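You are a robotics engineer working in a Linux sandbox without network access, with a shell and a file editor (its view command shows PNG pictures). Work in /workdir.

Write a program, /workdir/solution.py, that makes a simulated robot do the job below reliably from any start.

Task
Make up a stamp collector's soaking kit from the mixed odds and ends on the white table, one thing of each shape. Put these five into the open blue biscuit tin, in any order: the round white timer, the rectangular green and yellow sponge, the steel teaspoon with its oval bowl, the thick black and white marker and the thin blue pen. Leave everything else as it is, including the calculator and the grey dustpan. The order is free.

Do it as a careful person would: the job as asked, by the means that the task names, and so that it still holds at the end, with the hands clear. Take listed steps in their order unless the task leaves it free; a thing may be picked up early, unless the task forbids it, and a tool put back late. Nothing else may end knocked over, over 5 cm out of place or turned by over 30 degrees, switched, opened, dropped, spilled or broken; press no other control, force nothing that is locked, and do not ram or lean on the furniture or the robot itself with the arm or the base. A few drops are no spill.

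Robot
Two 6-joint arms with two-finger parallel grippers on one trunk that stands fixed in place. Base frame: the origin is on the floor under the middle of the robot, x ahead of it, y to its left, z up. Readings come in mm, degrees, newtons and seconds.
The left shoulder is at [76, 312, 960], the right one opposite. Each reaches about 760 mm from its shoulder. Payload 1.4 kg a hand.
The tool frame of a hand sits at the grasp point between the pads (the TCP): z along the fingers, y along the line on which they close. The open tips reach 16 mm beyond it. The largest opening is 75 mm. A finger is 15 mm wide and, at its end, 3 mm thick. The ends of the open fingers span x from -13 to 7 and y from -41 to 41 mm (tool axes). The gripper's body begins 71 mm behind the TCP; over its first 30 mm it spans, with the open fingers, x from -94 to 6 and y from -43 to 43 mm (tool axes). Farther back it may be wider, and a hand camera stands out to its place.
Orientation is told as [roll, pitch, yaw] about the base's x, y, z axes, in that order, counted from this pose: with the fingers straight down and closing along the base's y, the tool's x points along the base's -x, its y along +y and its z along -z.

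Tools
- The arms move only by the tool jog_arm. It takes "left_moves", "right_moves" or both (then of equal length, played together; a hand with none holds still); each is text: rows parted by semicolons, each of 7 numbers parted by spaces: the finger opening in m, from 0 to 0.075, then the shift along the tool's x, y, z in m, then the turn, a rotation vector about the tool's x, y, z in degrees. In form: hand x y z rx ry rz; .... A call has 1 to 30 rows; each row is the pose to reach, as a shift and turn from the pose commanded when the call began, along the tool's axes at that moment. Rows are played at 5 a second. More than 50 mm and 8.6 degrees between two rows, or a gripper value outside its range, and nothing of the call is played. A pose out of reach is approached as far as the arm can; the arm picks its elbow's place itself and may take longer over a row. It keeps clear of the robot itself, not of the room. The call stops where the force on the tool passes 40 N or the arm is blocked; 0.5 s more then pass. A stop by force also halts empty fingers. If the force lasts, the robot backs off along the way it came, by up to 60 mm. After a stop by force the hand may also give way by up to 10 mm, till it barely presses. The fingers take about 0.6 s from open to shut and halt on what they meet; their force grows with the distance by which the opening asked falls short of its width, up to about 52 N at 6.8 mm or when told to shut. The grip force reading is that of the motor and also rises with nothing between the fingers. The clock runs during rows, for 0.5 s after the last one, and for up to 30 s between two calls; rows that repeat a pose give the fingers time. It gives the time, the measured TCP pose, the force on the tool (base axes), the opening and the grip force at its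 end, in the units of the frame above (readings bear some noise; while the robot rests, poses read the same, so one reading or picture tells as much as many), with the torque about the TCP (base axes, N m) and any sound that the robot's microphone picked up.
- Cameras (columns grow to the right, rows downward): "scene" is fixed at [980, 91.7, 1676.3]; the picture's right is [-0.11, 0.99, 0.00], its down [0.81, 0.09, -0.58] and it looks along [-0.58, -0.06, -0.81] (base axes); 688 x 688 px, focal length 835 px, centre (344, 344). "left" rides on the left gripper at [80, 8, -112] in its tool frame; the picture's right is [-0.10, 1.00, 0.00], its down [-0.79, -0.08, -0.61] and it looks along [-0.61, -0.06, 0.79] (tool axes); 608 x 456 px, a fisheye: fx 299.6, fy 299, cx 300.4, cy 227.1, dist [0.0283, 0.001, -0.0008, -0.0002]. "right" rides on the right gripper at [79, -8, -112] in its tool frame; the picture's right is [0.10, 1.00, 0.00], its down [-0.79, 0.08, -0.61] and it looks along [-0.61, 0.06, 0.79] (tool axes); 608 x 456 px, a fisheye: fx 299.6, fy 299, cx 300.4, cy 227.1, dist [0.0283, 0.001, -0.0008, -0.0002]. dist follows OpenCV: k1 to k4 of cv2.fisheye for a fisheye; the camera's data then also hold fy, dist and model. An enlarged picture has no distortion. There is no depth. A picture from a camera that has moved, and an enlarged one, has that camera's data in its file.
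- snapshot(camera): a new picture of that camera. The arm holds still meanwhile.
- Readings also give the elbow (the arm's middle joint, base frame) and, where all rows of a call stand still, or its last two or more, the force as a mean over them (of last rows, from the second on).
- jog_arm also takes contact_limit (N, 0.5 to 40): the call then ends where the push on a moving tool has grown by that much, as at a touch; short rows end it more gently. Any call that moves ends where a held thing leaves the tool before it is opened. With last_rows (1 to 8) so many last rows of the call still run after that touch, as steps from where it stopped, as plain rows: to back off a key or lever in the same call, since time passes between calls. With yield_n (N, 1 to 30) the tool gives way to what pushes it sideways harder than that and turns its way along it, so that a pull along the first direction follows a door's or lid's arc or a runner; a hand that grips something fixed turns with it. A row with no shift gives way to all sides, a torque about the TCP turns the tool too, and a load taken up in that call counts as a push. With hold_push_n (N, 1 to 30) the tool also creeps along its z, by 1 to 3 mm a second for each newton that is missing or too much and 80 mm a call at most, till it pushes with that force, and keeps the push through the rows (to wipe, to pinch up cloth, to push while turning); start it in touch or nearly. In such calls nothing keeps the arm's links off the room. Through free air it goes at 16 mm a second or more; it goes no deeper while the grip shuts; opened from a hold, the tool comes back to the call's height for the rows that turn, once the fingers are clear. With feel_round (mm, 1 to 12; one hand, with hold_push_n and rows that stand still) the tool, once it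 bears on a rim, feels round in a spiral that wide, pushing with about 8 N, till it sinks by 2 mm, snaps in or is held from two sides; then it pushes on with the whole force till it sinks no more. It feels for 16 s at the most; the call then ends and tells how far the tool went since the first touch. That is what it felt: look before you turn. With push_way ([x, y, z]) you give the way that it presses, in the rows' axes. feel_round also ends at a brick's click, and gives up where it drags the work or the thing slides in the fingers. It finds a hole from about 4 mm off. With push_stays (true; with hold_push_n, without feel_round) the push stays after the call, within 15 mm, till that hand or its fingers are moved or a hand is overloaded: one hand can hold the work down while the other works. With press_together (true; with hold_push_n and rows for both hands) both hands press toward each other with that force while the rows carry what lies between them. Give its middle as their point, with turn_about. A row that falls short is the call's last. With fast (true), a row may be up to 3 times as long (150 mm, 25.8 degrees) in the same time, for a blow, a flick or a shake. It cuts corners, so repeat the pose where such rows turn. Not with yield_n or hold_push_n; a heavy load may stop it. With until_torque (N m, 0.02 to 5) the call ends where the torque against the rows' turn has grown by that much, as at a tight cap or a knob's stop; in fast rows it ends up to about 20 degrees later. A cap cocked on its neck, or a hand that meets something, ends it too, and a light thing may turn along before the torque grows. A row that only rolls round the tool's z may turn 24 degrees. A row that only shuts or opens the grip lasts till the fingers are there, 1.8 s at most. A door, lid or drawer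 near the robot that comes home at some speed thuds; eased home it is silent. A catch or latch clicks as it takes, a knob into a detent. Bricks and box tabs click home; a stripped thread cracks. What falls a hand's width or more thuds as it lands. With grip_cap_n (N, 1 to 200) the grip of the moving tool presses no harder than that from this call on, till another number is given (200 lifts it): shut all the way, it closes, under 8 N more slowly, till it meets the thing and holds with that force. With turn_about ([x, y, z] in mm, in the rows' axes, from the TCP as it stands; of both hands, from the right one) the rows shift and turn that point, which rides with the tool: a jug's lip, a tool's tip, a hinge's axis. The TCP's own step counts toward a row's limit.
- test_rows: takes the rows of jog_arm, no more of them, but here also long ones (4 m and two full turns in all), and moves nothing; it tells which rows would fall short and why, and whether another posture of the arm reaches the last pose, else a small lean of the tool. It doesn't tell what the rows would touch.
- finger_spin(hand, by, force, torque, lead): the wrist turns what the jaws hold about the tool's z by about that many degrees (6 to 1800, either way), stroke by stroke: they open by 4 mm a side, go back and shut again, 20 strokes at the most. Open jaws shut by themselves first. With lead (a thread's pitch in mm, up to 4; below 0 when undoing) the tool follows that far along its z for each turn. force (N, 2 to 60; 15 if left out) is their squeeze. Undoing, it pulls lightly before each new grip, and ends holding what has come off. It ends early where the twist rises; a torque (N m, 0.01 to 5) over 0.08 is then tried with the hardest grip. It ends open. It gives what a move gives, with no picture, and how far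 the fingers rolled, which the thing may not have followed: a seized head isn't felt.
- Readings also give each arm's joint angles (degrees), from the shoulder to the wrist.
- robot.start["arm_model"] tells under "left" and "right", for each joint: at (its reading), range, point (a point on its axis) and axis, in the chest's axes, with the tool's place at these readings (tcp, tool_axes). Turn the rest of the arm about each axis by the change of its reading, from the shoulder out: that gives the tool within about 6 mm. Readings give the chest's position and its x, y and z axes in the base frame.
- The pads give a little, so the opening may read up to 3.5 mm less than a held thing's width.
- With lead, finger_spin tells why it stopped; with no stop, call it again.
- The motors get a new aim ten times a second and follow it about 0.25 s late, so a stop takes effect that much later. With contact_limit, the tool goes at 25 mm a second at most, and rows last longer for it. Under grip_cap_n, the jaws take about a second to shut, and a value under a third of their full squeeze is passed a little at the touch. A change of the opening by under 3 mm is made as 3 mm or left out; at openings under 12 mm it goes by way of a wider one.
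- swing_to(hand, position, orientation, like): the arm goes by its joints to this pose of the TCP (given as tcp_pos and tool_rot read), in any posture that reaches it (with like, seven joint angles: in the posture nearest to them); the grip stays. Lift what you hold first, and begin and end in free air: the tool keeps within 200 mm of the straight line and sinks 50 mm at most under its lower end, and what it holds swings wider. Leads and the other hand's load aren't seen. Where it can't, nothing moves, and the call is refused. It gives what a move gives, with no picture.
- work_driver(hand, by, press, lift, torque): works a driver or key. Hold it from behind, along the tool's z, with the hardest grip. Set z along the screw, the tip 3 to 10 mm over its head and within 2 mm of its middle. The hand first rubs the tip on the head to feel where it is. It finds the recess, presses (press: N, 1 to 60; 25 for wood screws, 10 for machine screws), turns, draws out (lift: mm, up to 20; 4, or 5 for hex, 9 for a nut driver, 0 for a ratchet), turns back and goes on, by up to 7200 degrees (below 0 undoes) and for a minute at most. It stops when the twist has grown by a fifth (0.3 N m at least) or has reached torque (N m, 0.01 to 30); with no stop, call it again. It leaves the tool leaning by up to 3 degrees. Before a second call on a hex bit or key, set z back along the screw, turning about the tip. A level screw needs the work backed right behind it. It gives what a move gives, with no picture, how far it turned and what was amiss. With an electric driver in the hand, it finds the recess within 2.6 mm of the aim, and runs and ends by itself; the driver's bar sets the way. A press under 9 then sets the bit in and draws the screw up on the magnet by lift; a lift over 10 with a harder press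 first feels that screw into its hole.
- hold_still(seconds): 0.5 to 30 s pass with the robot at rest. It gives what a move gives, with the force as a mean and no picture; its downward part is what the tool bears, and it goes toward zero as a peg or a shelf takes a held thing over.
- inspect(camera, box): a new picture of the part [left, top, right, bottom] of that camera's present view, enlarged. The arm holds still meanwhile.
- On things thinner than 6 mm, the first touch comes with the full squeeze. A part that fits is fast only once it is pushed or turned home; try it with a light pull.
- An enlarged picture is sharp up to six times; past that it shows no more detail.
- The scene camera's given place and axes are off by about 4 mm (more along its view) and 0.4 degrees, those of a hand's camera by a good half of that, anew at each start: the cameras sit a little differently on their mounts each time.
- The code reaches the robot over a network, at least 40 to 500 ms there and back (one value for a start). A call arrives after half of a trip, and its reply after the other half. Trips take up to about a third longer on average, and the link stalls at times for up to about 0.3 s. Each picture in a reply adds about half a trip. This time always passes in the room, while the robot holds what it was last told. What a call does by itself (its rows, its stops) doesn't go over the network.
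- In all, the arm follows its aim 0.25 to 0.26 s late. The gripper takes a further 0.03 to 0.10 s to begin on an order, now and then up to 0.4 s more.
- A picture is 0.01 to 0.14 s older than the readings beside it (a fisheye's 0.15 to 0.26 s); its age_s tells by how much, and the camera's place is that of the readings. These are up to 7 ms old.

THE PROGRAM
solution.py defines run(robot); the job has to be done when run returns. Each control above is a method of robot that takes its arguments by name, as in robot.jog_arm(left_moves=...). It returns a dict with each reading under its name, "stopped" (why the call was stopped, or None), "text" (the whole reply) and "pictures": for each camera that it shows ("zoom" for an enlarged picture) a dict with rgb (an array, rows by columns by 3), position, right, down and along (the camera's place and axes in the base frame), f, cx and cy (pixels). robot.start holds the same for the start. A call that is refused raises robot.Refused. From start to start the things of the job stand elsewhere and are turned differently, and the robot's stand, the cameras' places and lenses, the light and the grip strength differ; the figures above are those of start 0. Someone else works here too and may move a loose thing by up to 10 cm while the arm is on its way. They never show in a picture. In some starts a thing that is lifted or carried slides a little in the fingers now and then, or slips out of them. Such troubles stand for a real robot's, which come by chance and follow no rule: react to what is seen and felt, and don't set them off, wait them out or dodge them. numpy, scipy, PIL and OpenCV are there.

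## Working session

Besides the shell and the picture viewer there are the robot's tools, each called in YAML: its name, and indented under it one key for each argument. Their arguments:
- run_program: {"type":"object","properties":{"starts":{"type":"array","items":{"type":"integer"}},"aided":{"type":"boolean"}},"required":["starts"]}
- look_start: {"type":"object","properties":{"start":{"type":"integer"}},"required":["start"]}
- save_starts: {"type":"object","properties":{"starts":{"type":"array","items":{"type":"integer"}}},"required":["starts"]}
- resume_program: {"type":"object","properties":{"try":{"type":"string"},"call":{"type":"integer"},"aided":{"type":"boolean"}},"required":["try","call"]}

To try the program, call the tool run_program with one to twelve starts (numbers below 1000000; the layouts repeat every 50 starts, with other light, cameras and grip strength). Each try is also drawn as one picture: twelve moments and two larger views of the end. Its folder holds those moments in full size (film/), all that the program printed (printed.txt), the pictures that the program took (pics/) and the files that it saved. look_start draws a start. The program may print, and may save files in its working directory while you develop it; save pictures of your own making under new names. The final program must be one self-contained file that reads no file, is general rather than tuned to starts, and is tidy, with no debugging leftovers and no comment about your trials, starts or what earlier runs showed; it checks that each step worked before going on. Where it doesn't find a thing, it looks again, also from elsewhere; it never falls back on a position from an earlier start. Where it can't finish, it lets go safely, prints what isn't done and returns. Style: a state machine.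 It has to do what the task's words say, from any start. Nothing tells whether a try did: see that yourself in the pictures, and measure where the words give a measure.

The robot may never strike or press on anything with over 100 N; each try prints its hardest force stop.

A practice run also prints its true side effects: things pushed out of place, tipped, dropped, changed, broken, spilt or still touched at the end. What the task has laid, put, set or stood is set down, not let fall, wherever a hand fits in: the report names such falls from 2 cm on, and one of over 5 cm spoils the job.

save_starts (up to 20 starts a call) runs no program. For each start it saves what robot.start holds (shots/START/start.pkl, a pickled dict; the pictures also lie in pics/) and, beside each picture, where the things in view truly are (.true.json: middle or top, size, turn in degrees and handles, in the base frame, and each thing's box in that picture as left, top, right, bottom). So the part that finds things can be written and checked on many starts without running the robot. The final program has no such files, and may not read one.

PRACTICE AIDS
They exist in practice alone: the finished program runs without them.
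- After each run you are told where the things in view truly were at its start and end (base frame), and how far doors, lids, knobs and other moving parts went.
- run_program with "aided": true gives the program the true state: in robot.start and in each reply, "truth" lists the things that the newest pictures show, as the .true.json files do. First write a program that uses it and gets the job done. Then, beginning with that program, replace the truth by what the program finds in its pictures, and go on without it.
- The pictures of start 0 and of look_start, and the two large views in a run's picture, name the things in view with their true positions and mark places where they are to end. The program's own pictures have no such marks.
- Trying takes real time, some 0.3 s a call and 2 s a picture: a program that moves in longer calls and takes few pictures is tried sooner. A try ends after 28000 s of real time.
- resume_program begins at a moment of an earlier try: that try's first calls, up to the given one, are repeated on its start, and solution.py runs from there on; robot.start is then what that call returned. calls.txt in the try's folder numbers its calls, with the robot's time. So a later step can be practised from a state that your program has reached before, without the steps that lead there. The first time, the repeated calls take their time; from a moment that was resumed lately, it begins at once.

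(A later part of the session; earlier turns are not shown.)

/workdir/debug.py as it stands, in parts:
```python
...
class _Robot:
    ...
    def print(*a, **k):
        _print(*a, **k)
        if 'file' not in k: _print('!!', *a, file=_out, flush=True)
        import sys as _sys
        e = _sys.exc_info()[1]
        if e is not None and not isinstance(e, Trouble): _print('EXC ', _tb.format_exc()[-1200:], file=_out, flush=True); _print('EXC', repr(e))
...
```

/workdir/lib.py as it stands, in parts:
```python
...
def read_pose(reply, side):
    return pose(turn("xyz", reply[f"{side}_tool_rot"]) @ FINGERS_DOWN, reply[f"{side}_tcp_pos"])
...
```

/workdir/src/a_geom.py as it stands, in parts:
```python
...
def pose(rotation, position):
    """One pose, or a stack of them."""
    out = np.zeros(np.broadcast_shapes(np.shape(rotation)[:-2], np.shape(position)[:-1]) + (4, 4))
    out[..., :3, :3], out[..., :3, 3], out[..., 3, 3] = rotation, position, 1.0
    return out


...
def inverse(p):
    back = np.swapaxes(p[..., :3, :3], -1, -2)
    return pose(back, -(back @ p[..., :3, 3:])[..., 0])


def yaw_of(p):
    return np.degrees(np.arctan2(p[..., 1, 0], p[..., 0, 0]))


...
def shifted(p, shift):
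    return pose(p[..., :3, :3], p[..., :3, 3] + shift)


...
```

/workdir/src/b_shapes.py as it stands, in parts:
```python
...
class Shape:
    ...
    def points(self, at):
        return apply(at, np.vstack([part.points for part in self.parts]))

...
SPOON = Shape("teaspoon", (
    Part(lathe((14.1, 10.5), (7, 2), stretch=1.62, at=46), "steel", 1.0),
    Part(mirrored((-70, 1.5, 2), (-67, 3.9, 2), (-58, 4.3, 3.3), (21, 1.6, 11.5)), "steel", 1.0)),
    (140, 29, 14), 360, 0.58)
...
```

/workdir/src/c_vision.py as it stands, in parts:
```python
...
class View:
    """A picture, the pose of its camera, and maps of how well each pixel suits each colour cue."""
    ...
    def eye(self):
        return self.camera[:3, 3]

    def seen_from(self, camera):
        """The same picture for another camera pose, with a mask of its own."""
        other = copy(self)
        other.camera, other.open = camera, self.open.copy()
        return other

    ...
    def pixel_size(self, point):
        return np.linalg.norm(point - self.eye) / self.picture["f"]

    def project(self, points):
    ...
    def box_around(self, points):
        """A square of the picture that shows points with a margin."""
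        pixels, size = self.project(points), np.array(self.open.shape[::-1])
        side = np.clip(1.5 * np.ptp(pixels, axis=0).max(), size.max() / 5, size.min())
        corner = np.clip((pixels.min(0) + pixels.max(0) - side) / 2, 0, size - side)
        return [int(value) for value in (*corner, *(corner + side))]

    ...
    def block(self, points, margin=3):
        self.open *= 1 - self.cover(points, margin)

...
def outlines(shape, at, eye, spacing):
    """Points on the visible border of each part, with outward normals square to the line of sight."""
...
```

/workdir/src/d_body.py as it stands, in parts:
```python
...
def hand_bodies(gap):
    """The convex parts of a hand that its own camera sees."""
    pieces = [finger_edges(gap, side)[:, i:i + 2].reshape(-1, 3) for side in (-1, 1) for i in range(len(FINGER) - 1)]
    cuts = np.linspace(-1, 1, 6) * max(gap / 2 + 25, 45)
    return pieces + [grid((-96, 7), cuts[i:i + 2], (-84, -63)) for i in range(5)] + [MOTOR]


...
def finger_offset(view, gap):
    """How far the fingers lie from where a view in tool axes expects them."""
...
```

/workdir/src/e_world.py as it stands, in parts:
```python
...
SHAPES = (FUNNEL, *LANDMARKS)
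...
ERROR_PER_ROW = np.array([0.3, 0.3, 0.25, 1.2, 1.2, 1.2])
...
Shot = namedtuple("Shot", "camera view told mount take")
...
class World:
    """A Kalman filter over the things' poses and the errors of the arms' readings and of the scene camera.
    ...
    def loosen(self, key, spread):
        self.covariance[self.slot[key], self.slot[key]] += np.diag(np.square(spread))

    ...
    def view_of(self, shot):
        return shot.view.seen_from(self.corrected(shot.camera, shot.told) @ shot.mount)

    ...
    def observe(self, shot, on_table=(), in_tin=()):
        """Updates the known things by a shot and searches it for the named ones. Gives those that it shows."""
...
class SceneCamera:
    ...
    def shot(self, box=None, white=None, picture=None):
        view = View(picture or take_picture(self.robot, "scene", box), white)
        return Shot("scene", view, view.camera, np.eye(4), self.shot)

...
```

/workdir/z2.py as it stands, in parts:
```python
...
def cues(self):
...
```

View /workdir/pics/ends.png

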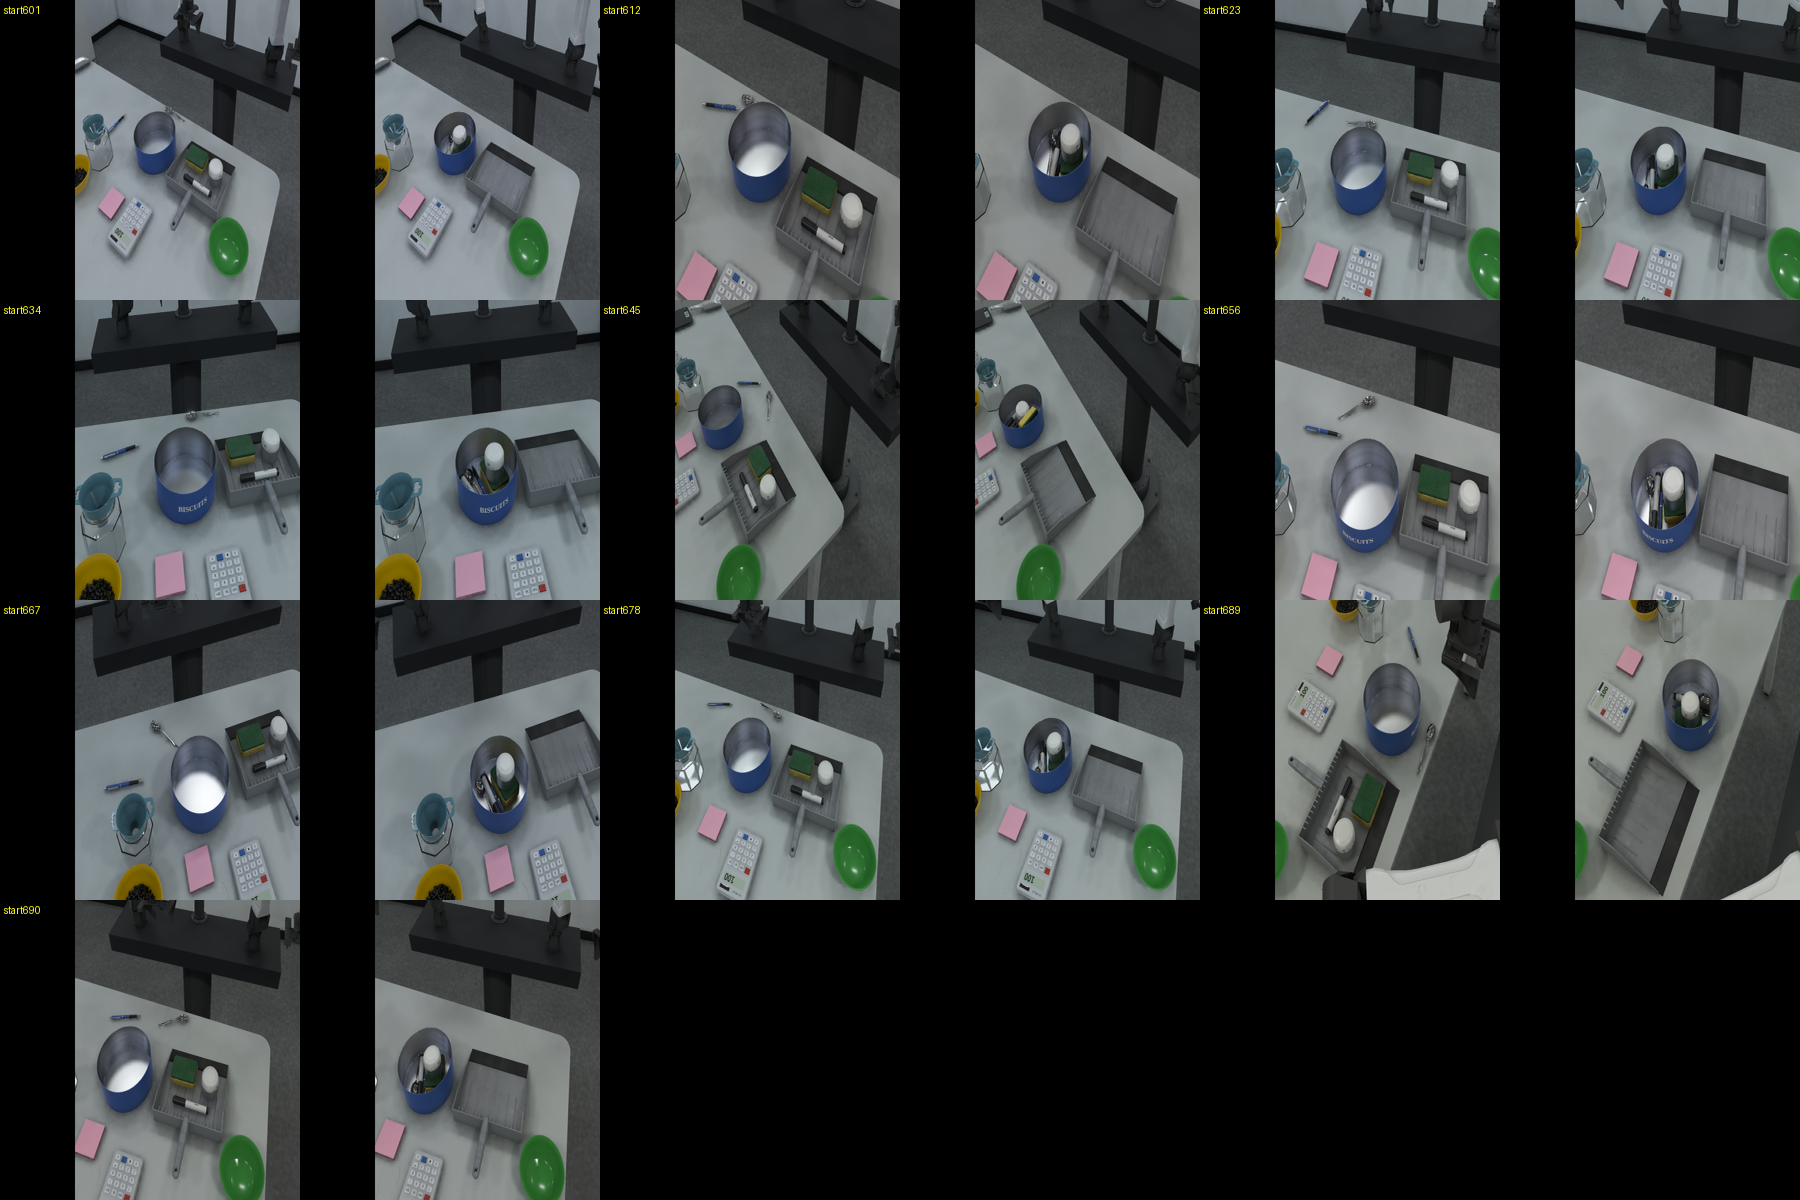

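```bash
cd /workdir && ls runs/055_start623/pics | head -80; head -60 runs/055_start623/calls.txt | cut -c1-140; cat lib.py; cat replay.py
```

```text
000_left.json
000_left.png
000_right.json
000_right.png
000_scene.json
000_scene.png
003_scene.json
003_scene.png
004_zoom.json
004_zoom.png
005_zoom.json
005_zoom.png
006_zoom.json
006_zoom.png
009_right.json
009_right.png
010_zoom.json
010_zoom.png
011_zoom.json
011_zoom.png
013_right.json
013_right.png
016_right.json
016_right.png
017_zoom.json
017_zoom.png
018_zoom.json
018_zoom.png
022_left.json
022_left.png
024_left.json
024_left.png
025_zoom.json
025_zoom.png
029_right.json
029_right.png
033_left.json
033_left.png
034_zoom.json
034_zoom.png
040_left.json
040_left.png
043_scene.json
043_scene.png
044_zoom.json
044_zoom.png
045_zoom.json
045_zoom.png
046_zoom.json
046_zoom.png
049_right.json
049_right.png
050_zoom.json
050_zoom.png
052_right.json
052_right.png
055_right.json
055_right.png
056_zoom.json
056_zoom.png
060_left.json
060_left.png
062_left.json
062_left.png
067_right.json
067_right.png
072_left.json
072_left.png
073_zoom.json
073_zoom.png
079_left.json
079_left.png
080_zoom.json
080_zoom.png
085_right.json
085_right.png
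093_right.json
093_right.png
105_right.json
105_right.png
1 11.3 s jog_arm
2 11.6 s snapshot
3 13.4 s inspect
4 14.0 s inspect
5 14.7 s inspect
6 17.9 s jog_arm
7 18.1 s snapshot
8 19.7 s inspect
9 20.2 s inspect
10 22.4 s jog_arm
11 22.6 s snapshot
12 26.4 s jog_arm
13 26.6 s snapshot
14 27.9 s inspect
15 28.4 s inspect
16 30.6 s jog_arm
17 32.7 s jog_arm
18 32.9 s snapshot
19 36.0 s jog_arm
20 36.2 s snapshot
21 37.5 s inspect
22 41.2 s jog_arm
23 45.3 s jog_arm
24 45.5 s snapshot
25 50.9 s jog_arm
26 53.1 s jog_arm
27 53.3 s snapshot
28 55.1 s inspect
29 56.5 s jog_arm
30 57.6 s jog_arm
31 58.6 s jog_arm
32 59.7 s jog_arm
33 59.9 s snapshot
34 63.3 s jog_arm
35 63.6 s snapshot
36 65.2 s inspect
37 65.8 s inspect
38 66.4 s inspect
39 69.8 s jog_arm
40 70.0 s snapshot
41 71.7 s inspect
42 73.7 s jog_arm
43 73.9 s snapshot
44 77.6 s jog_arm
45 77.8 s snapshot
46 79.3 s inspect
47 81.5 s jog_arm
48 84.7 s jog_arm
49 84.9 s snapshot
50 87.9 s jog_arm
51 88.2 s snapshot
52 92.8 s jog_arm
53 96.5 s jog_arm
54 97.4 s jog_arm
55 97.6 s snapshot
56 102.8 s jog_arm
57 104.9 s jog_arm
58 105.8 s jog_arm
59 106.0 s snapshot
60 107.7 s inspect
import glob,pickle,json,time,sys
for f in sorted(glob.glob('/workdir/src/[a-z]_*.py')): exec(compile(open(f).read(),f,'exec'))
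np.set_printoptions(suppress=True,linewidth=200,precision=1)
NAMES={'biscuit tin':TIN,'kitchen timer':TIMER,'sponge':SPONGE,'marker pen':MARKER,'pen':PEN,'teaspoon':SPOON,'dustpan':PAN,'funnel':FUNNEL}
def truth_poses(things):
    T={}
    for t in things:
        s=NAMES.get(t['name'])
        if s is None: continue
        c=t.get('centre',t.get('top'))
        if s is SPONGE:
            k=np.array(t['corners']); e=k[1]-k[0]
            if np.linalg.norm(e)<75: e=k[2]-k[1]
            T[s]=flat_pose(c[0],c[1],t['top_z']-32,np.degrees(np.arctan2(e[1],e[0])))
        elif s is PAN:
            y=t['yaw']+180; T[s]=flat_pose(c[0]-18*np.cos(np.radians(y)),c[1]-18*np.sin(np.radians(y)),750,y)
        elif s in (TIN,FUNNEL): T[s]=flat_pose(c[0],c[1],750,0)
        else: T[s]=flat_pose(c[0],c[1],{MARKER:c[2]-10,TIMER:c[2]-17}.get(s,t['foot_top_z'][0]),t['yaw'])@pose(np.eye(3),[0,1.2 if s in(MARKER,PEN) else 0,0])
    return T
def start_truth(s):
    th=[]
    for c in ['left','right','scene']: th+=json.load(open(f'/workdir/shots/{s}/pics/000_{c}.true.json'))['things']
    T=truth_poses(th)
    if PAN not in T: T[PAN]=flat_pose(T[MARKER][0,3]-1.2,T[MARKER][1,3],750,0)
    return T
def draw(im,view,shape,at,col=(255,0,0),k=1):
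    for part,p,n in outlines(shape,at,view.eye,3.0):
        for u,v in view.project(p): cv2.circle(im,(int(round((u+.5)*k-.5)),int(round((v+.5)*k-.5))),0,col,-1)

def read_pose(reply, side):
    return pose(turn("xyz", reply[f"{side}_tool_rot"]) @ FINGERS_DOWN, reply[f"{side}_tcp_pos"])
def hand_shot0(st,h,pic=None,off=None):
    v=View(pic or st['pictures'][h]);rd=read_pose(st,h);m=inverse(rd)@v.camera;g=st[h+'_finger_gap']
    if off is None: off=finger_offset(v.seen_from(m),g)
    m=shifted(m,-off);v=v.seen_from(m)
    for b in hand_bodies(g): v.block(b)
    return Shot(h,v,rd,m,None)
def scene_shot(p):
    v=View(p);return Shot('scene',v,v.camera,np.eye(4),None)
def body(s,at): return s.points(at)
from lib import *
BY={s.name:s for s in SHAPES}
def restore(run,i):
    s=pickle.load(open(f'runs/{run}/shots.pkl','rb'))[i] if isinstance(run,str) else run[i]
    w=World();w.at={BY[k]:v.copy() for k,v in s['at'].items()};w.error={k:v.copy() for k,v in s['error'].items()};w.covariance=s['cov'].copy();w.bare=s['bare'].copy()
    for k,i in s.get('form',{}).items(): w.form[BY[k]]=((BY[k],)+OTHER_FORMS.get(BY[k],()))[i]
    w.touched={BY[k] for k in s.get('touched',())}
    v=View(s['picture'])
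    if s['camera']!='scene': v=v.seen_from(s['mount']);v.open=s['open'].astype('f4')
    return w,Shot(s['camera'],v,s['told'],s['mount'],None),s
```

```bash
cd /workdir && cat src/b_shapes.py src/c_vision.py
```

```text
# ---------------------------------------------------------------- what the things look like

Part = namedtuple("Part", "points cue weight")


def lathe(*rings, stretch=1.0, at=0.0):
    """Rings (radius, height) about z."""
    a = np.linspace(0, 2 * np.pi, 60, endpoint=False)
    return np.vstack([np.c_[at + stretch * r * np.cos(a), r * np.sin(a), np.full_like(a, z)] for r, z in rings])


def rod(height, *rings):
    """Rings (place along x, radius) about a level axis."""
    a = np.linspace(0, 2 * np.pi, 20, endpoint=False)
    return np.vstack([np.c_[np.full_like(a, x), r * np.cos(a), height + r * np.sin(a)] for x, r in rings])


def slab(length, width, corner, bottom, top):
    rings = lathe((corner, bottom), (corner, top))
    return rings + np.sign(rings + 1e-9) * [length / 2 - corner, width / 2 - corner, 0]


def mirrored(*corners):
    return np.array([(x, side * y, z) for x, y, z in corners for side in (-1.0, 1.0)])


@dataclass(frozen=True, eq=False)
class Shape:
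    """Convex coloured parts, the most telling first, about the middle of the footprint; x is along the length."""
    name: str
    parts: tuple
    size: tuple
    period: float  # the turn about z after which it looks the same; 0 for round things
    sure: float    # the least match that counts as having seen it

    def points(self, at):
        return apply(at, np.vstack([part.points for part in self.parts]))

    def moved(self, by):
        return replace(self, parts=tuple(part._replace(points=apply(by, part.points)) for part in self.parts))

    def tipped(self, axis, angle, period, weights, sure):
        """The same thing lying another way up."""
        tip = pose(turn(axis, angle), np.zeros(3))
        low, high = self.points(tip).min(0), self.points(tip).max(0)
        parts = self.moved(shifted(tip, -np.r_[(low[:2] + high[:2]) / 2, low[2]])).parts
        parts = sorted((part._replace(weight=w) for part, w in zip(parts, weights)), key=lambda part: -part.weight)
        return Shape(self.name, tuple(parts), tuple(np.round(high - low).astype(int)), period, sure)


TIN = Shape("biscuit tin", (
    Part(lathe((96.9, 83.7)), "mouth", 1.0),
    Part(lathe((97.4, 0.8), (97, 82.7)), "blue", 1.0)), (196, 196, 85), 0, 0.45)
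TIMER = Shape("timer", (
    Part(lathe((31, 35.2), (31, 46), (30.6, 52), (28.5, 56), (20, 61)), "light", 1.0),
    Part(lathe((30.7, 0), (30.7, 33)), "grey", 0.25)), (62, 62, 61), 0, 0.7)
SPONGE = Shape("sponge", (
    Part(slab(93.5, 63, 7, 24.6, 30.5), "green", 1.0),
    Part(slab(93.5, 63.5, 7, 1, 24), "yellow", 0.3)), (92, 62, 31), 180, 0.5)
MARKER = Shape("marker", (
    Part(rod(8.5, (19, 8.8), (64, 8.8), (67.3, 7.5)), "glossy", 1.0),
    Part(rod(8.5, (-59, 8), (19, 8)), "light", 0.7),
    Part(rod(8.5, (-67.2, 7.6), (-59, 8.2)), "dark", 0.5)), (135, 18, 18), 360, 0.6)
PEN = Shape("pen", (
    Part(rod(5, (-61.8, 3.5), (-58, 4.8), (19.4, 4.8)), "blue", 1.0),
    Part(rod(5, (19.4, 4.5), (52.7, 4.5)), "dark", 0.7)), (142, 10, 10), 360, 0.55)
SPOON = Shape("teaspoon", (
    Part(lathe((14.1, 10.5), (7, 2), stretch=1.62, at=46), "steel", 1.0),
    Part(mirrored((-70, 1.5, 2), (-67, 3.9, 2), (-58, 4.3, 3.3), (21, 1.6, 11.5)), "steel", 1.0)),
    (140, 29, 14), 360, 0.58)
PAN = Shape("dustpan", (
    Part(mirrored((-152.6, 118, 1), (10, 120, 45), (61.3, 122, 45), (60.3, 122, 0)), "tray", 1.0),
    Part(mirrored((64, 8.7, 32), (64, 8.7, 50), (176, 8.7, 44), (176, 8.7, 57)), "tray", 0.3)),
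    (380, 245, 64), 360, 0.42)
FUNNEL = Shape("jar with funnel", (
    Part(lathe((43, 141), (38, 112)), "teal", 1.0),), (124, 124, 145), 0, 0.35)

SPONGE_ON_EDGE = SPONGE.tipped("x", 90, 360, (0.5, 1.0), 0.55)
SPONGE_UPSIDE_DOWN = SPONGE.tipped("x", 180, 180, (0.3, 1.0), 0.55)
TIMER_ON_SIDE = TIMER.tipped("y", 90, 360, (1.0, 0.6), 0.8)
OTHER_FORMS = {SPONGE: (SPONGE_ON_EDGE, SPONGE_UPSIDE_DOWN), TIMER: (TIMER_ON_SIDE,)}


# ---------------------------------------------------------------- seeing

SHADED_CUES = ("light", "grey", "mouth", "finger")  # parts that may be lighter or darker than what is behind them
BLACK_CUES = ("dark", "glossy")


def disc(radius):
    """A round mask for growing and shrinking regions."""
    span = np.arange(-int(radius), int(radius) + 1)
    return (np.hypot(span[:, None], span) <= int(radius) + 0.5).astype(np.uint8)


class View:
    """A picture, the pose of its camera, and maps of how well each pixel suits each colour cue."""

    def __init__(self, picture, white=None):
        self.picture = picture
        u, _, vt = np.linalg.svd(np.c_[picture["right"], picture["down"], picture["along"]])
        self.camera = pose(u @ vt, picture["position"])
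        rgb = cv2.GaussianBlur(picture["rgb"].astype(np.float32), (0, 0), 0.7)
        level = rgb.sum(2)
        self.open = cv2.erode((cv2.blur(level, (5, 5)) > 24).astype(np.float32), np.ones((5, 5)))
        self.white = np.median(rgb[level > np.percentile(level, 65)], axis=0) if white is None else white
        self.rgb = rgb / self.white
        self.cues = self.colour_cues()

    @property
    def eye(self):
        return self.camera[:3, 3]

    def seen_from(self, camera):
        """The same picture for another camera pose, with a mask of its own."""
        other = copy(self)
        other.camera, other.open = camera, self.open.copy()
        return other

    def colour_cues(self):
        """For each cue, the maps that tell the inside of a part from what lies around it."""
        red, green, blue = cv2.split(np.log((self.rgb + 0.06) / 1.06))
        light = (red + green + blue) / 3
        plain = ramp(np.maximum(abs(blue - green), abs(red - green)), 0.4, 0.2)
        pixel = self.pixel_size(np.r_[self.eye[:2], TABLE])
        contrast = cv2.morphologyEx(light, cv2.MORPH_GRADIENT, disc(1))
        busy = cv2.morphologyEx(ramp(contrast, 0.11, 0.24), cv2.MORPH_CLOSE, disc(np.clip(3.5 / pixel, 1, 15)))
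        steel = cv2.erode(busy, disc(1))
        blueness = ramp(np.minimum(blue - green, (blue - red) / 2), 0.1, 0.36)
        tray = 2 * ramp(light, -0.1, -0.7)
        inside = {
            "blue": blueness,
            "green": ramp(green - np.maximum(red, blue), 0.05, 0.3),
            "yellow": ramp(np.minimum(red, green) - blue, 0.15, 0.55),
            "teal": ramp(np.minimum(green, blue) - red, 0.15, 0.45) * ramp(blue - green, 0.35, 0.22),
            "dark": ramp(light, -0.75, -1.25) * plain,
            "glossy": ramp(light, -0.35, -0.75) * plain,  # black that shines grey when seen at a slant
            "tray": tray * plain * ramp(light, -2.4, -2.0),
            "steel": steel,
            "light": ramp(light, -0.6, -0.3) * plain,
            "grey": ramp(light, -0.25, -0.5) * plain,
            "mouth": 1 - blueness,
            "finger": ramp(light, -0.7, -1.2),
            "table": ramp(light, -0.42, -0.3) * plain * (1 - busy),
        }
        outside = {**inside, **dict.fromkeys(SHADED_CUES, red), **dict.fromkeys(BLACK_CUES, light), "tray": tray,
                   "steel": np.maximum(steel, 1 - ramp(light, -0.85, -0.65) * plain)}
        return {cue: (inside[cue], outside[cue]) for cue in inside}

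    def pixel_size(self, point):
        return np.linalg.norm(point - self.eye) / self.picture["f"]

    def project(self, points):
        p = self.picture
        q = (points - self.eye) @ self.camera[:3, :3]
        if p.get("model") == "fisheye":
            radius = np.hypot(q[..., 0], q[..., 1]) + 1e-9
            angle = np.minimum(np.arctan2(radius, q[..., 2]), 1.6)
            scale = angle * (1 + sum(k * angle ** (2 * i + 2) for i, k in enumerate(p["dist"]))) / radius
        else:
            scale = 1 / np.maximum(q[..., 2], 1e-3)
        return np.stack([p["cx"] - 0.5 + p["f"] * scale * q[..., 0],
                         p["cy"] - 0.5 + p.get("fy", p["f"]) * scale * q[..., 1]], -1).astype(np.float32)

    def box_around(self, points):
        """A square of the picture that shows points with a margin."""
        pixels, size = self.project(points), np.array(self.open.shape[::-1])
        side = np.clip(1.5 * np.ptp(pixels, axis=0).max(), size.max() / 5, size.min())
        corner = np.clip((pixels.min(0) + pixels.max(0) - side) / 2, 0, size - side)
        return [int(value) for value in (*corner, *(corner + side))]

    def cover(self, points, margin):
        """The pixels that a convex body takes up."""
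        hull = cv2.convexHull(np.clip(self.project(points), -5000, 5000).astype(np.int32))
        mask = cv2.fillConvexPoly(np.zeros_like(self.open), hull, 1.0)
        return cv2.polylines(mask, [hull], True, 1.0, 2 * margin)

    def shows(self, points, at):
        """The share of a thing's points that nothing masks."""
        return self.read(self.open, self.project(apply(at, points))[None]).mean()

    def block(self, points, margin=3):
        self.open *= 1 - self.cover(points, margin)

    @staticmethod
    def read(image, pixels):
        return cv2.remap(image, pixels, None, cv2.INTER_LINEAR)


Outline = namedtuple("Outline", "part points normals")


class Sighting(namedtuple("Sighting", "pose rows gaps match shown")):
    """A fitted pose, its linearised edge gaps, how well its outline matches and how much of that is in view."""

    @property
    def merit(self):
        return self.match * min(self.shown, 0.5 + 0.3 * self.shown)

    def beats(self, level):
        """Whether the match passes a level, which rises when little of the outline is in view."""
        return self.shown > 0.22 and self.match > level + max(0.5 - self.shown, 0.0)


def edge_strength(cue, own, other, inner, outer):
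    """How much the step from the inner to the outer samples of a cue's two maps looks like a part's border."""
    if cue in SHADED_CUES:
        step = abs(other[inner] - other[outer])
        return own[inner] * step / (step + 0.08)
    if cue in BLACK_CUES:
        return own[inner] * ramp(other[outer] - other[inner], 0.05, 0.4)
    return np.clip(own[inner] - other[outer], 0, 1)


def outlines(shape, at, eye, spacing):
    """Points on the visible border of each part, with outward normals square to the line of sight."""
    clouds = [apply(at, part.points) for part in shape.parts]
    ahead = unit(np.vstack(clouds).mean(0) - eye)
    across = unit(np.cross(ahead, [0.31, 0.83, 0.47]))
    axes = np.c_[across, np.cross(ahead, across), ahead]
    depth = np.linalg.norm(clouds[0].mean(0) - eye)

    def flatten(points):
        q = (points - eye) @ axes
        return (depth * q[:, :2] / np.maximum(q[:, 2:], 1.0)).astype(np.float32)

    order = np.argsort([np.linalg.norm(cloud.mean(0) - eye) for cloud in clouds])
    found, nearer = [], []
    for i in order:
        flat = flatten(clouds[i])
        loop = cv2.convexHull(flat, returnPoints=False).ravel()
        corners = clouds[i][np.r_[loop, loop[0]]]
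        run = np.r_[0, np.cumsum(np.linalg.norm(np.diff(flat[np.r_[loop, loop[0]]], axis=0), axis=1))]
        count = int(np.clip(run[-1] / spacing, 8, 300 / spacing))
        along = (np.arange(count) + 0.5) * run[-1] / count
        points = np.stack([np.interp(along, run, corners[:, k]) for k in range(3)], 1)
        side = np.searchsorted(run, along) - 1
        normals = unit(np.cross(corners[side + 1] - corners[side], points - eye))
        normals *= np.sign(np.sum(normals * (points - clouds[i].mean(0))))
        keep = np.ones(count, bool)
        for hull in nearer:
            keep &= [cv2.pointPolygonTest(hull, tuple(p), True) < 0 for p in flatten(points - 1.5 * normals).tolist()]
        nearer.append(flat[loop])
        if keep.sum() >= 3:
            part = shape.parts[i]._replace(weight=shape.parts[i].weight * min(2 * keep.mean(), 1.0))
            found.append(Outline(part, points[keep], normals[keep]))
    return found


def candidates(view, shape, area, base, yaws):
    """The level poses on a surface at height base whose outline suits the picture, the best first."""
    cell = max(2.0, shape.size[1] / 45)
    pad = int(1.3 * shape.size[0] / 2 / cell + shape.size[2] / cell) + 6
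    height = base + shape.parts[0].points[:, 2].mean()
    tiles = np.ceil((area[1] - area[0]) / np.clip(4000 * cell / shape.size[2], 130, 400)).astype(int)
    extent = (area[1] - area[0]) / tiles
    nx, ny = np.ceil(extent / cell).astype(int)
    found = []
    for corner in area[0] + grid(range(tiles[0]), range(tiles[1])) * extent:
        middle = corner + extent / 2
        spots = corner + cell * grid(range(-pad, nx + pad), range(-pad, ny + pad))
        pixels = view.project(np.c_[spots, np.full(len(spots), height)]).reshape(nx + 2 * pad, ny + 2 * pad, 2)
        seen = view.read(view.open, pixels) > 0.99
        if not seen.any():
            continue
        maps = {part.cue: [np.where(seen, view.read(image, pixels), np.nan) for image in view.cues[part.cue]]
                for part in shape.parts}

        def windows(points):
            rays = points - view.eye
            spot = view.eye[:2] + rays[:, :2] * (height - view.eye[2]) / rays[:, 2:]
            cells = np.clip(np.round((spot - middle) / cell).astype(int) + pad, 0, 2 * pad)
            return [np.s_[i:i + nx, j:j + ny] for i, j in cells]

        best, best_yaw = np.zeros((nx, ny), np.float32), np.zeros((nx, ny))
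        for yaw in yaws:
            score, weights = np.zeros((nx, ny), np.float32), 0.0
            for part, points, normals in outlines(shape, flat_pose(*middle, base, yaw), view.eye, 9.0):
                inset = min(2.5 * cell, 0.35 * np.ptp(part.points[:, 1]))
                total = np.zeros((nx, ny), np.float32)
                for i, o in zip(windows(points - inset * normals), windows(points + 2.2 * cell * normals)):
                    total += np.fmax(edge_strength(part.cue, *maps[part.cue], i, o), 0)
                score += part.weight * np.sqrt(total / len(points))
                weights += part.weight
            score /= weights
            best_yaw[score > best] = yaw
            best = np.maximum(best, score)
        peaks = np.argwhere((best == cv2.dilate(best, np.ones((11, 11)))) & (best > 0.35))
        found += [(best[i, j], flat_pose(*(corner + cell * np.array([i, j])), base, best_yaw[i, j])) for i, j in peaks]
    return [at for _, at in sorted(found, key=lambda item: -item[0])]


def edges(view, outline, reach):
    """For each outline point: how far outward the border lies, how clear it is, and whether it is in view."""
    part, points, normals = outline
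    step = max(0.5 * view.pixel_size(points.mean(0)), 0.35)
    half = int(np.ceil(reach / step)) + 5
    offsets = step * np.arange(-half, half + 1)
    pixels = view.project(points[:, None] + offsets[:, None] * normals[:, None])
    own, other, rgb, seen = (view.read(image, pixels) for image in (*view.cues[part.cue], view.rgb, view.open))
    strength = edge_strength(part.cue, own, other, np.s_[:, :-6], np.s_[:, 6:])
    strength *= np.minimum(seen[:, :-6], seen[:, 6:]) > 0.99
    slope = np.linalg.norm(rgb[:, 4:-2] - rgb[:, 2:-4], axis=2)
    offsets = offsets[3:-3]
    peak = np.argmax(strength * np.exp(-0.3 * (offsets / reach) ** 2), 1)
    slope *= abs(offsets - offsets[peak, None]) < 4.5 * step
    crest = np.maximum(slope - 0.7 * slope.max(1, keepdims=True), 0) + 1e-12
    return (crest @ offsets / crest.sum(1), strength[np.arange(len(points)), peak],
            seen[:, half - 3:half + 4].min(1) > 0.99)


def fit(view, shape, guess, spread):
    """Moves a pose until the shape's outline lies on the picture's edges; spread is the prior of its twist."""
    at = guess
    pixel = view.pixel_size(guess[:3, 3])
    noise = max(0.6 * pixel, 0.5)
    for reach in (16.0, 12.0)[:int(shape.size[1] // 90)] + (9.0, 7.0, 5.0, 4.0, 3.0, 2.5, 2.5):
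        rows, gaps, match, weights, shown = [], [], 0.0, 1e-9, []
        for outline in outlines(shape, at, view.eye, 3.0):
            part, points, normals = outline
            gap, strength, seen = edges(view, outline, max(min(reach, 0.6 * np.ptp(part.points[:, 1])), 1.5 * pixel))
            trust = ramp(strength, 0.2, 0.55) * seen
            root = np.sqrt(part.weight * trust / (1 + (gap / max(reach / 2.5, noise)) ** 2))
            rows.append(root[:, None] * np.c_[np.radians(np.cross(points - at[:3, 3], normals)), normals])
            gaps.append(root * gap)
            on_edge = trust * ramp(abs(gap), 2 * noise + 1, noise + 0.5)
            match += part.weight * np.sqrt(on_edge.mean() * seen.mean())
            weights += part.weight * seen.mean()
            shown += list(seen)
        if not rows:
            return Sighting(at, np.zeros((0, 6)), np.zeros(0), 0.0, 0.0)
        rows, gaps = np.vstack(rows) / (2.5 * noise), np.concatenate(gaps) / (2.5 * noise)
        prior = np.diag(1 / np.square(spread))
        move = np.linalg.solve(rows.T @ rows + prior, rows.T @ gaps + prior @ twist_between(at, guess))
        at = nudged(at, move)
    return Sighting(at, rows, gaps - rows @ move, (match / weights) ** 2, float(np.mean(shown)))
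```

```bash
cd /workdir && cat > view_pics.py <<'E'
import sys, glob
from PIL import Image, ImageDraw
run=sys.argv[1]; names=sys.argv[2:]
fs=[glob.glob(f'runs/{run}/pics/{int(n):03d}_*.png')[0] if n.isdigit() else f'runs/{run}/pics/{n}.png' for n in names]
W,H=456,342
M=Image.new('RGB',(W*4,H*((len(fs)+3)//4)))
for i,f in enumerate(fs):
    im=Image.open(f).convert('RGB'); im.thumbnail((W,H),Image.LANCZOS); ImageDraw.Draw(im).text((4,4),f.split('/')[-1],fill=(255,255,0)); M.paste(im,(W*(i%4),H*(i//4)))
M.save('pics/m.png')
E
python3 view_pics.py 055_start623 000_right 3 4 5 6 9 10 11 13 16 17 18
```

```text
(no output)
```

View /workdir/pics/m.png

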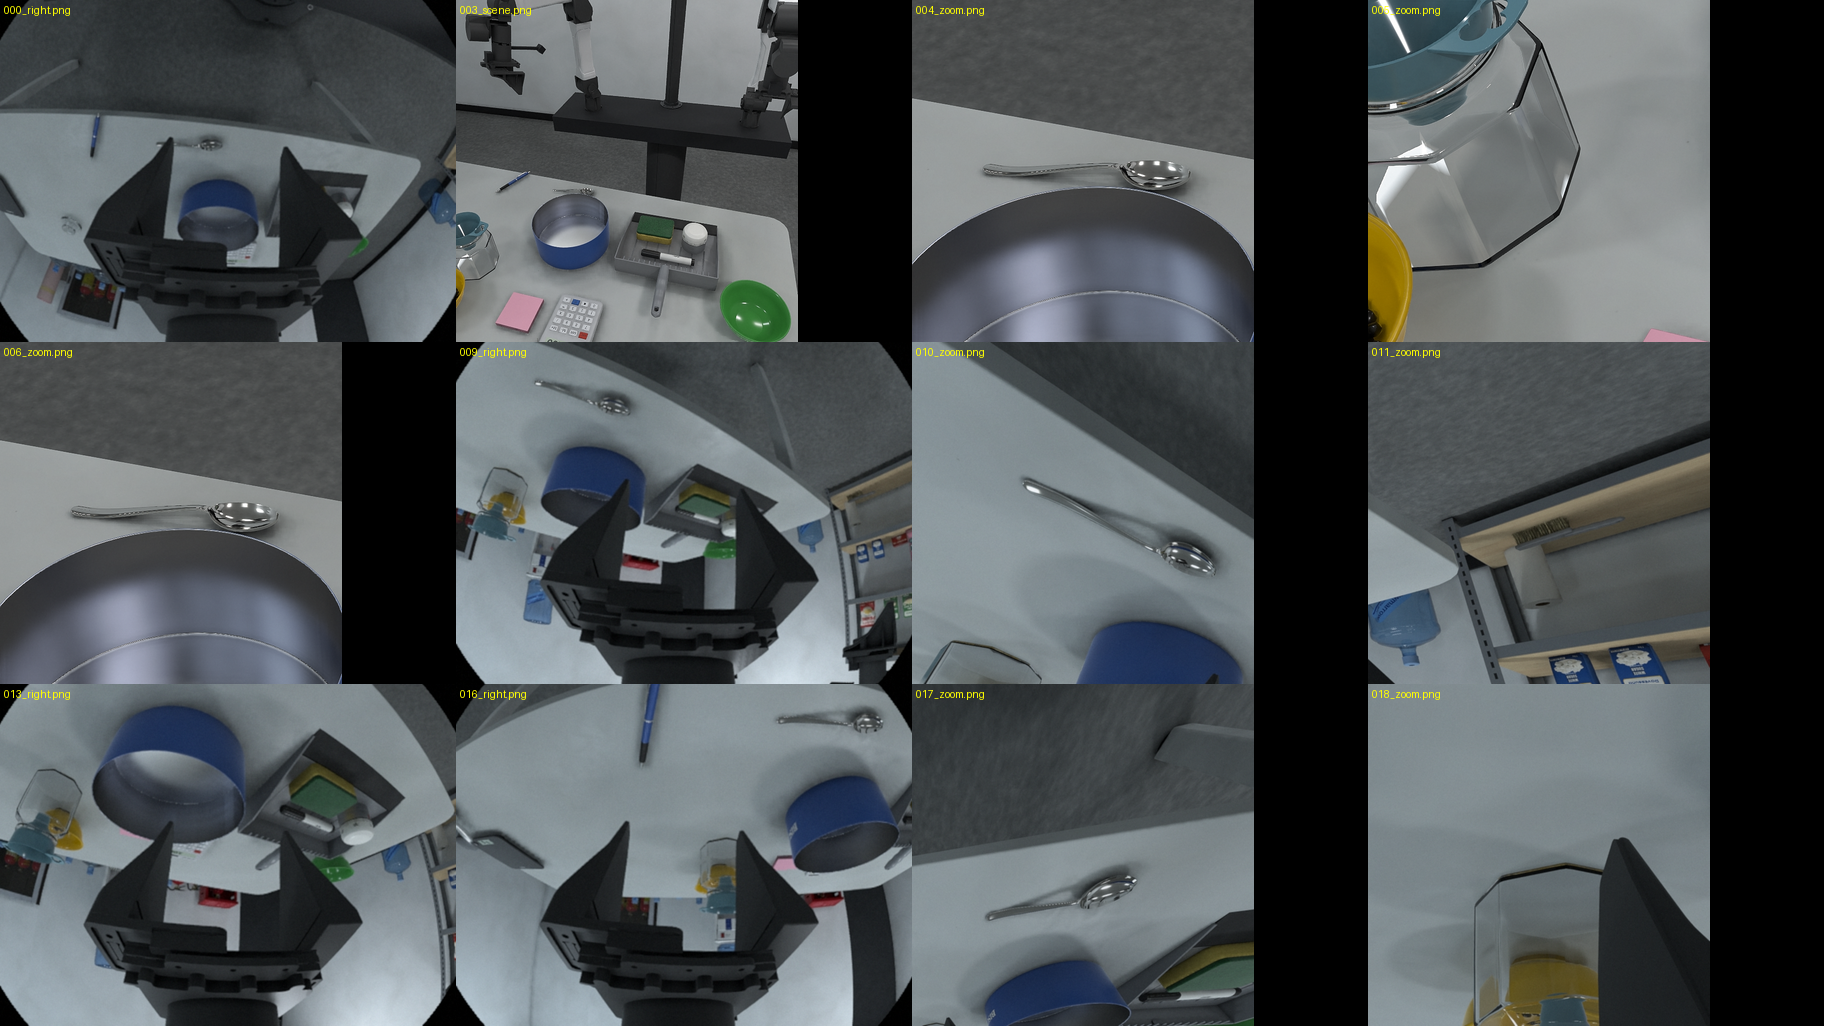

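```bash
cd /workdir && cat runs/055_start623/pics/010_zoom.json; echo; cat runs/055_start623/pics/009_right.json; echo; cat test_spoon.py; ls shots | wc -l; ls shots | tr '\n' ' '
```

```text
{"position": [245.9, -212.8, 988.8], "right": [-0.549, 0.8357, -0.0184], "down": [0.3687, 0.2619, 0.8919], "along": [0.7501, 0.4828, -0.4519], "f": 555.0, "cx": 675.8, "cy": 674.4, "age_s": 0.23}
{"position": [246.0, -213.1, 988.9], "right": [-0.5482, 0.8362, -0.0184], "down": [0.369, 0.2616, 0.8918], "along": [0.7505, 0.4821, -0.4519], "f": 299.6, "cx": 300.4, "cy": 227.1, "fy": 299.0, "dist": [0.0283, 0.001, -0.0008, -0.0002], "model": "fisheye", "age_s": 0.232}
from lib import *
def bowl(view,form,g):
    o=[o for o in outlines(form,g.pose,view.eye,3.0) if o.part.points is form.parts[0].points]
    return edges(view,o[0],2.5)[2].mean() if o else 0
for s in map(int,sys.argv[1:]):
    st=pickle.load(open(f'shots/{s}/start.pkl','rb'));T=start_truth(s);w=World()
    shots=[scene_shot(st['pictures']['scene']),hand_shot0(st,'right'),hand_shot0(st,'left')]
    w.search=lambda shot,thing,area,inside,w=w: next((w.relocate(shot,thing,f,g) or True for f,g in w.hunches(shot,thing,(thing,),area,inside,0)),False)
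    for sh in shots: w.observe(sh,[x for x in SHAPES[:-1] if x not in w.at])
    o=f'{s:2d} {T[SPOON][:2,3].round()}'
    for sh in shots:
        o+=f' || {sh.camera}'
        for f,g in w.hunches(sh,SPOON,(SPOON,),WORK_AREA,False,-.2)[:3]:
            d,a=separation(g.pose,T[SPOON])
            o+=f' {"TRUE" if d<25 and a<25 else "FLIP" if d<45 else "F"+str(g.pose[:2,3].round().astype(int))} {g.match:.2f}/{g.shown:.1f}/{bowl(w.view_of(sh),f,g):.1f}'
    print(o,flush=True)
50
0 1 10 11 12 13 14 15 16 17 18 19 2 20 21 22 23 24 25 26 27 28 29 3 30 31 32 33 34 35 36 37 38 39 4 40 41 42 43 44 45 46 47 48 49 5 6 7 8 9 
```

```bash
cd /workdir && cat > t_623.py <<'E'
from lib import *
from PIL import Image
run=sys.argv[1]; last=int(sys.argv[2])
def load(f):
    p=json.load(open(f[:-4]+'.json')); p['rgb']=np.array(Image.open(f).convert('RGB')); return p
files=[f for f in sorted(glob.glob(f'runs/{run}/pics/*.png'))]
st=pickle.load(open('shots/%d/start.pkl'%(int(run.split('start')[1])%50),'rb'))
told={h:inverse(read_pose(st,h))@View(st['pictures'][h]).camera for h in('left','right')}
mount={}
queue=[]
def mk(cam,p,white=None):
    v=View(p,white)
    def take(box,white):
        f=queue.pop(0) if queue else None
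        print('     zoom',f and f[-12:],box)
        return mk(cam,load(f) if f else p,white)
    if cam=='scene': return Shot(cam,v,v.camera,np.eye(4),take)
    rd=v.camera@inverse(told[cam])
    if cam not in mount: mount[cam]=shifted(told[cam],-finger_offset(v.seen_from(told[cam]),75))
    v=v.seen_from(mount[cam])
    for b in hand_bodies(75): v.block(b)
    return Shot(cam,v,rd,mount[cam],take)
w=World()
h0=World.hunches
tiles=[]
def hunches(self,shot,thing,forms,area,inside,margin):
    r=h0(self,shot,thing,forms,area,inside,-.4) if thing is SPOON else None
    if r is not None:
        print('   ',shot.camera,'f %.0f'%shot.view.picture['f'],' | '.join('%s yaw %.0f %.2f/%.1f px %.2f'%(g.pose[:3,3].round(),yaw_of(g.pose),g.match,g.shown,self.view_of(shot).pixel_size(g.pose[:3,3])) for f,g in r[:3]))
        if r:
            v=self.view_of(shot); g=r[0][1]; b=v.box_around(SPOON.points(g.pose)); k=440/(b[2]-b[0])
            ims=[]
            for im in (v.picture['rgb'], np.dstack([255*v.cues['steel'][0],255*v.cues['steel'][1],255*v.cues['steel'][0]]).astype('u1')//1*(v.open[...,None]>.5)):
                im=cv2.resize(np.ascontiguousarray(im[b[1]:b[3],b[0]:b[2]]).astype('u1'),(440,440),interpolation=cv2.INTER_CUBIC)
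                for o in outlines(SPOON,g.pose,v.eye,3.0):
                    for u,vv in (v.project(o.points)-b[:2]+.5)*k: cv2.circle(im,(int(u),int(vv)),1,(255,0,0),-1)
                ims.append(im[110:330])
            t=np.vstack(ims); cv2.putText(t,'%s %.2f'%(shot.camera,g.match),(4,20),0,.6,(255,255,0),2); tiles.append(t)
    return h0(self,shot,thing,forms,area,inside,margin)
World.hunches=hunches
unknown=lambda:[t for t in SHAPES if t not in w.at]
w.observe(mk('scene',load(f'runs/{run}/pics/000_scene.png')),[t for t in SHAPES if t is not SPOON])
for h in('right','left'): w.observe(mk(h,load(f'runs/{run}/pics/000_{h}.png')),unknown())
files=[f for f in files if 0<int(f.split('/')[-1][:3])<=last]
for i,f in enumerate(files):
    cam=f.split('_')[-1][:-4]
    if cam=='zoom': continue
    queue[:]=[]
    for g in files[i+1:]:
        if 'zoom' not in g: break
        queue.append(g)
    print(f[-13:])
    if cam!='scene': w.loosen(cam,ERROR_PER_ROW*4)
    print('  seen',[t.name for t in w.observe(mk(cam,load(f)),unknown())])
while len(tiles)%4: tiles.append(0*tiles[0])
cv2.imwrite('pics/m.png',np.vstack([np.hstack(tiles[i:i+4]) for i in range(0,min(len(tiles),12),4)])[...,::-1])
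E
python3 t_623.py 055_start623 18
```

```text
    right f 300 
    left f 300 [406.  96. 750.] yaw -98 0.33/1.0 px 1.58 | [405.  -2. 750.] yaw -97 0.28/1.0 px 1.75 | [409.  54. 750.] yaw -94 0.28/1.0 px 1.66
003_scene.png
    scene f 651 [ 458. -239.  750.] yaw 98 0.43/0.9 px 1.63 | [ 775. -416.  750.] yaw -170 0.55/0.6 px 1.48 | [ 690. -393.  750.] yaw -122 0.36/0.8 px 1.52
     zoom 004_zoom.png [166, 314, 304, 452]
    scene f 3244 [ 457. -240.  750.] yaw 95 0.54/1.0 px 0.33
     zoom 005_zoom.png [0, 453, 139, 593]
    scene f 3197 [ 758. -422.  750.] yaw -174 0.28/0.6 px 0.30 | [ 797. -397.  750.] yaw -150 0.19/1.0 px 0.30 | [ 751. -412.  750.] yaw 162 0.21/0.8 px 0.30
  seen ['marker', 'dustpan', 'timer', 'pen', 'biscuit tin', 'sponge']
009_right.png
    right f 300 [ 453. -241.  749.] yaw 95 0.45/1.0 px 1.07 | [357. 291. 750.] yaw -98 0.44/1.0 px 1.89 | [406.  36. 750.] yaw 97 0.38/1.0 px 1.26
     zoom 010_zoom.png [72, 0, 264, 191]
    right f 555 [ 453. -240.  749.] yaw 94 0.47/1.0 px 0.58
     zoom 011_zoom.png [456, 139, 578, 260]
    right f 802 [353. 290. 750.] yaw -102 0.37/1.0 px 0.70 | [332. 262. 750.] yaw -168 0.28/1.0 px 0.67
  seen ['marker', 'dustpan', 'timer', 'biscuit tin', 'sponge']
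013_right.png
    right f 300 
  seen ['marker', 'dustpan', 'timer', 'biscuit tin', 'sponge']
016_right.png
    right f 300 [ 455. -243.  749.] yaw 95 0.68/1.0 px 1.01 | [ 722. -393.  750.] yaw 113 0.42/0.8 px 1.54 | [ 456. -229.  749.] yaw -93 0.22/1.0 px 1.04
     zoom 017_zoom.png [393, 0, 604, 211]
    right f 291 [ 454. -246.  750.] yaw 95 0.53/1.0 px 1.03
     zoom 018_zoom.png [285, 141, 410, 266]
    right f 1366 [ 725. -394.  750.] yaw 116 0.34/0.9 px 0.34 | [ 722. -380.  750.] yaw -89 0.27/0.8 px 0.34 | [ 741. -414.  750.] yaw 142 0.24/1.0 px 0.35
  seen ['dustpan', 'pen', 'biscuit tin']
```

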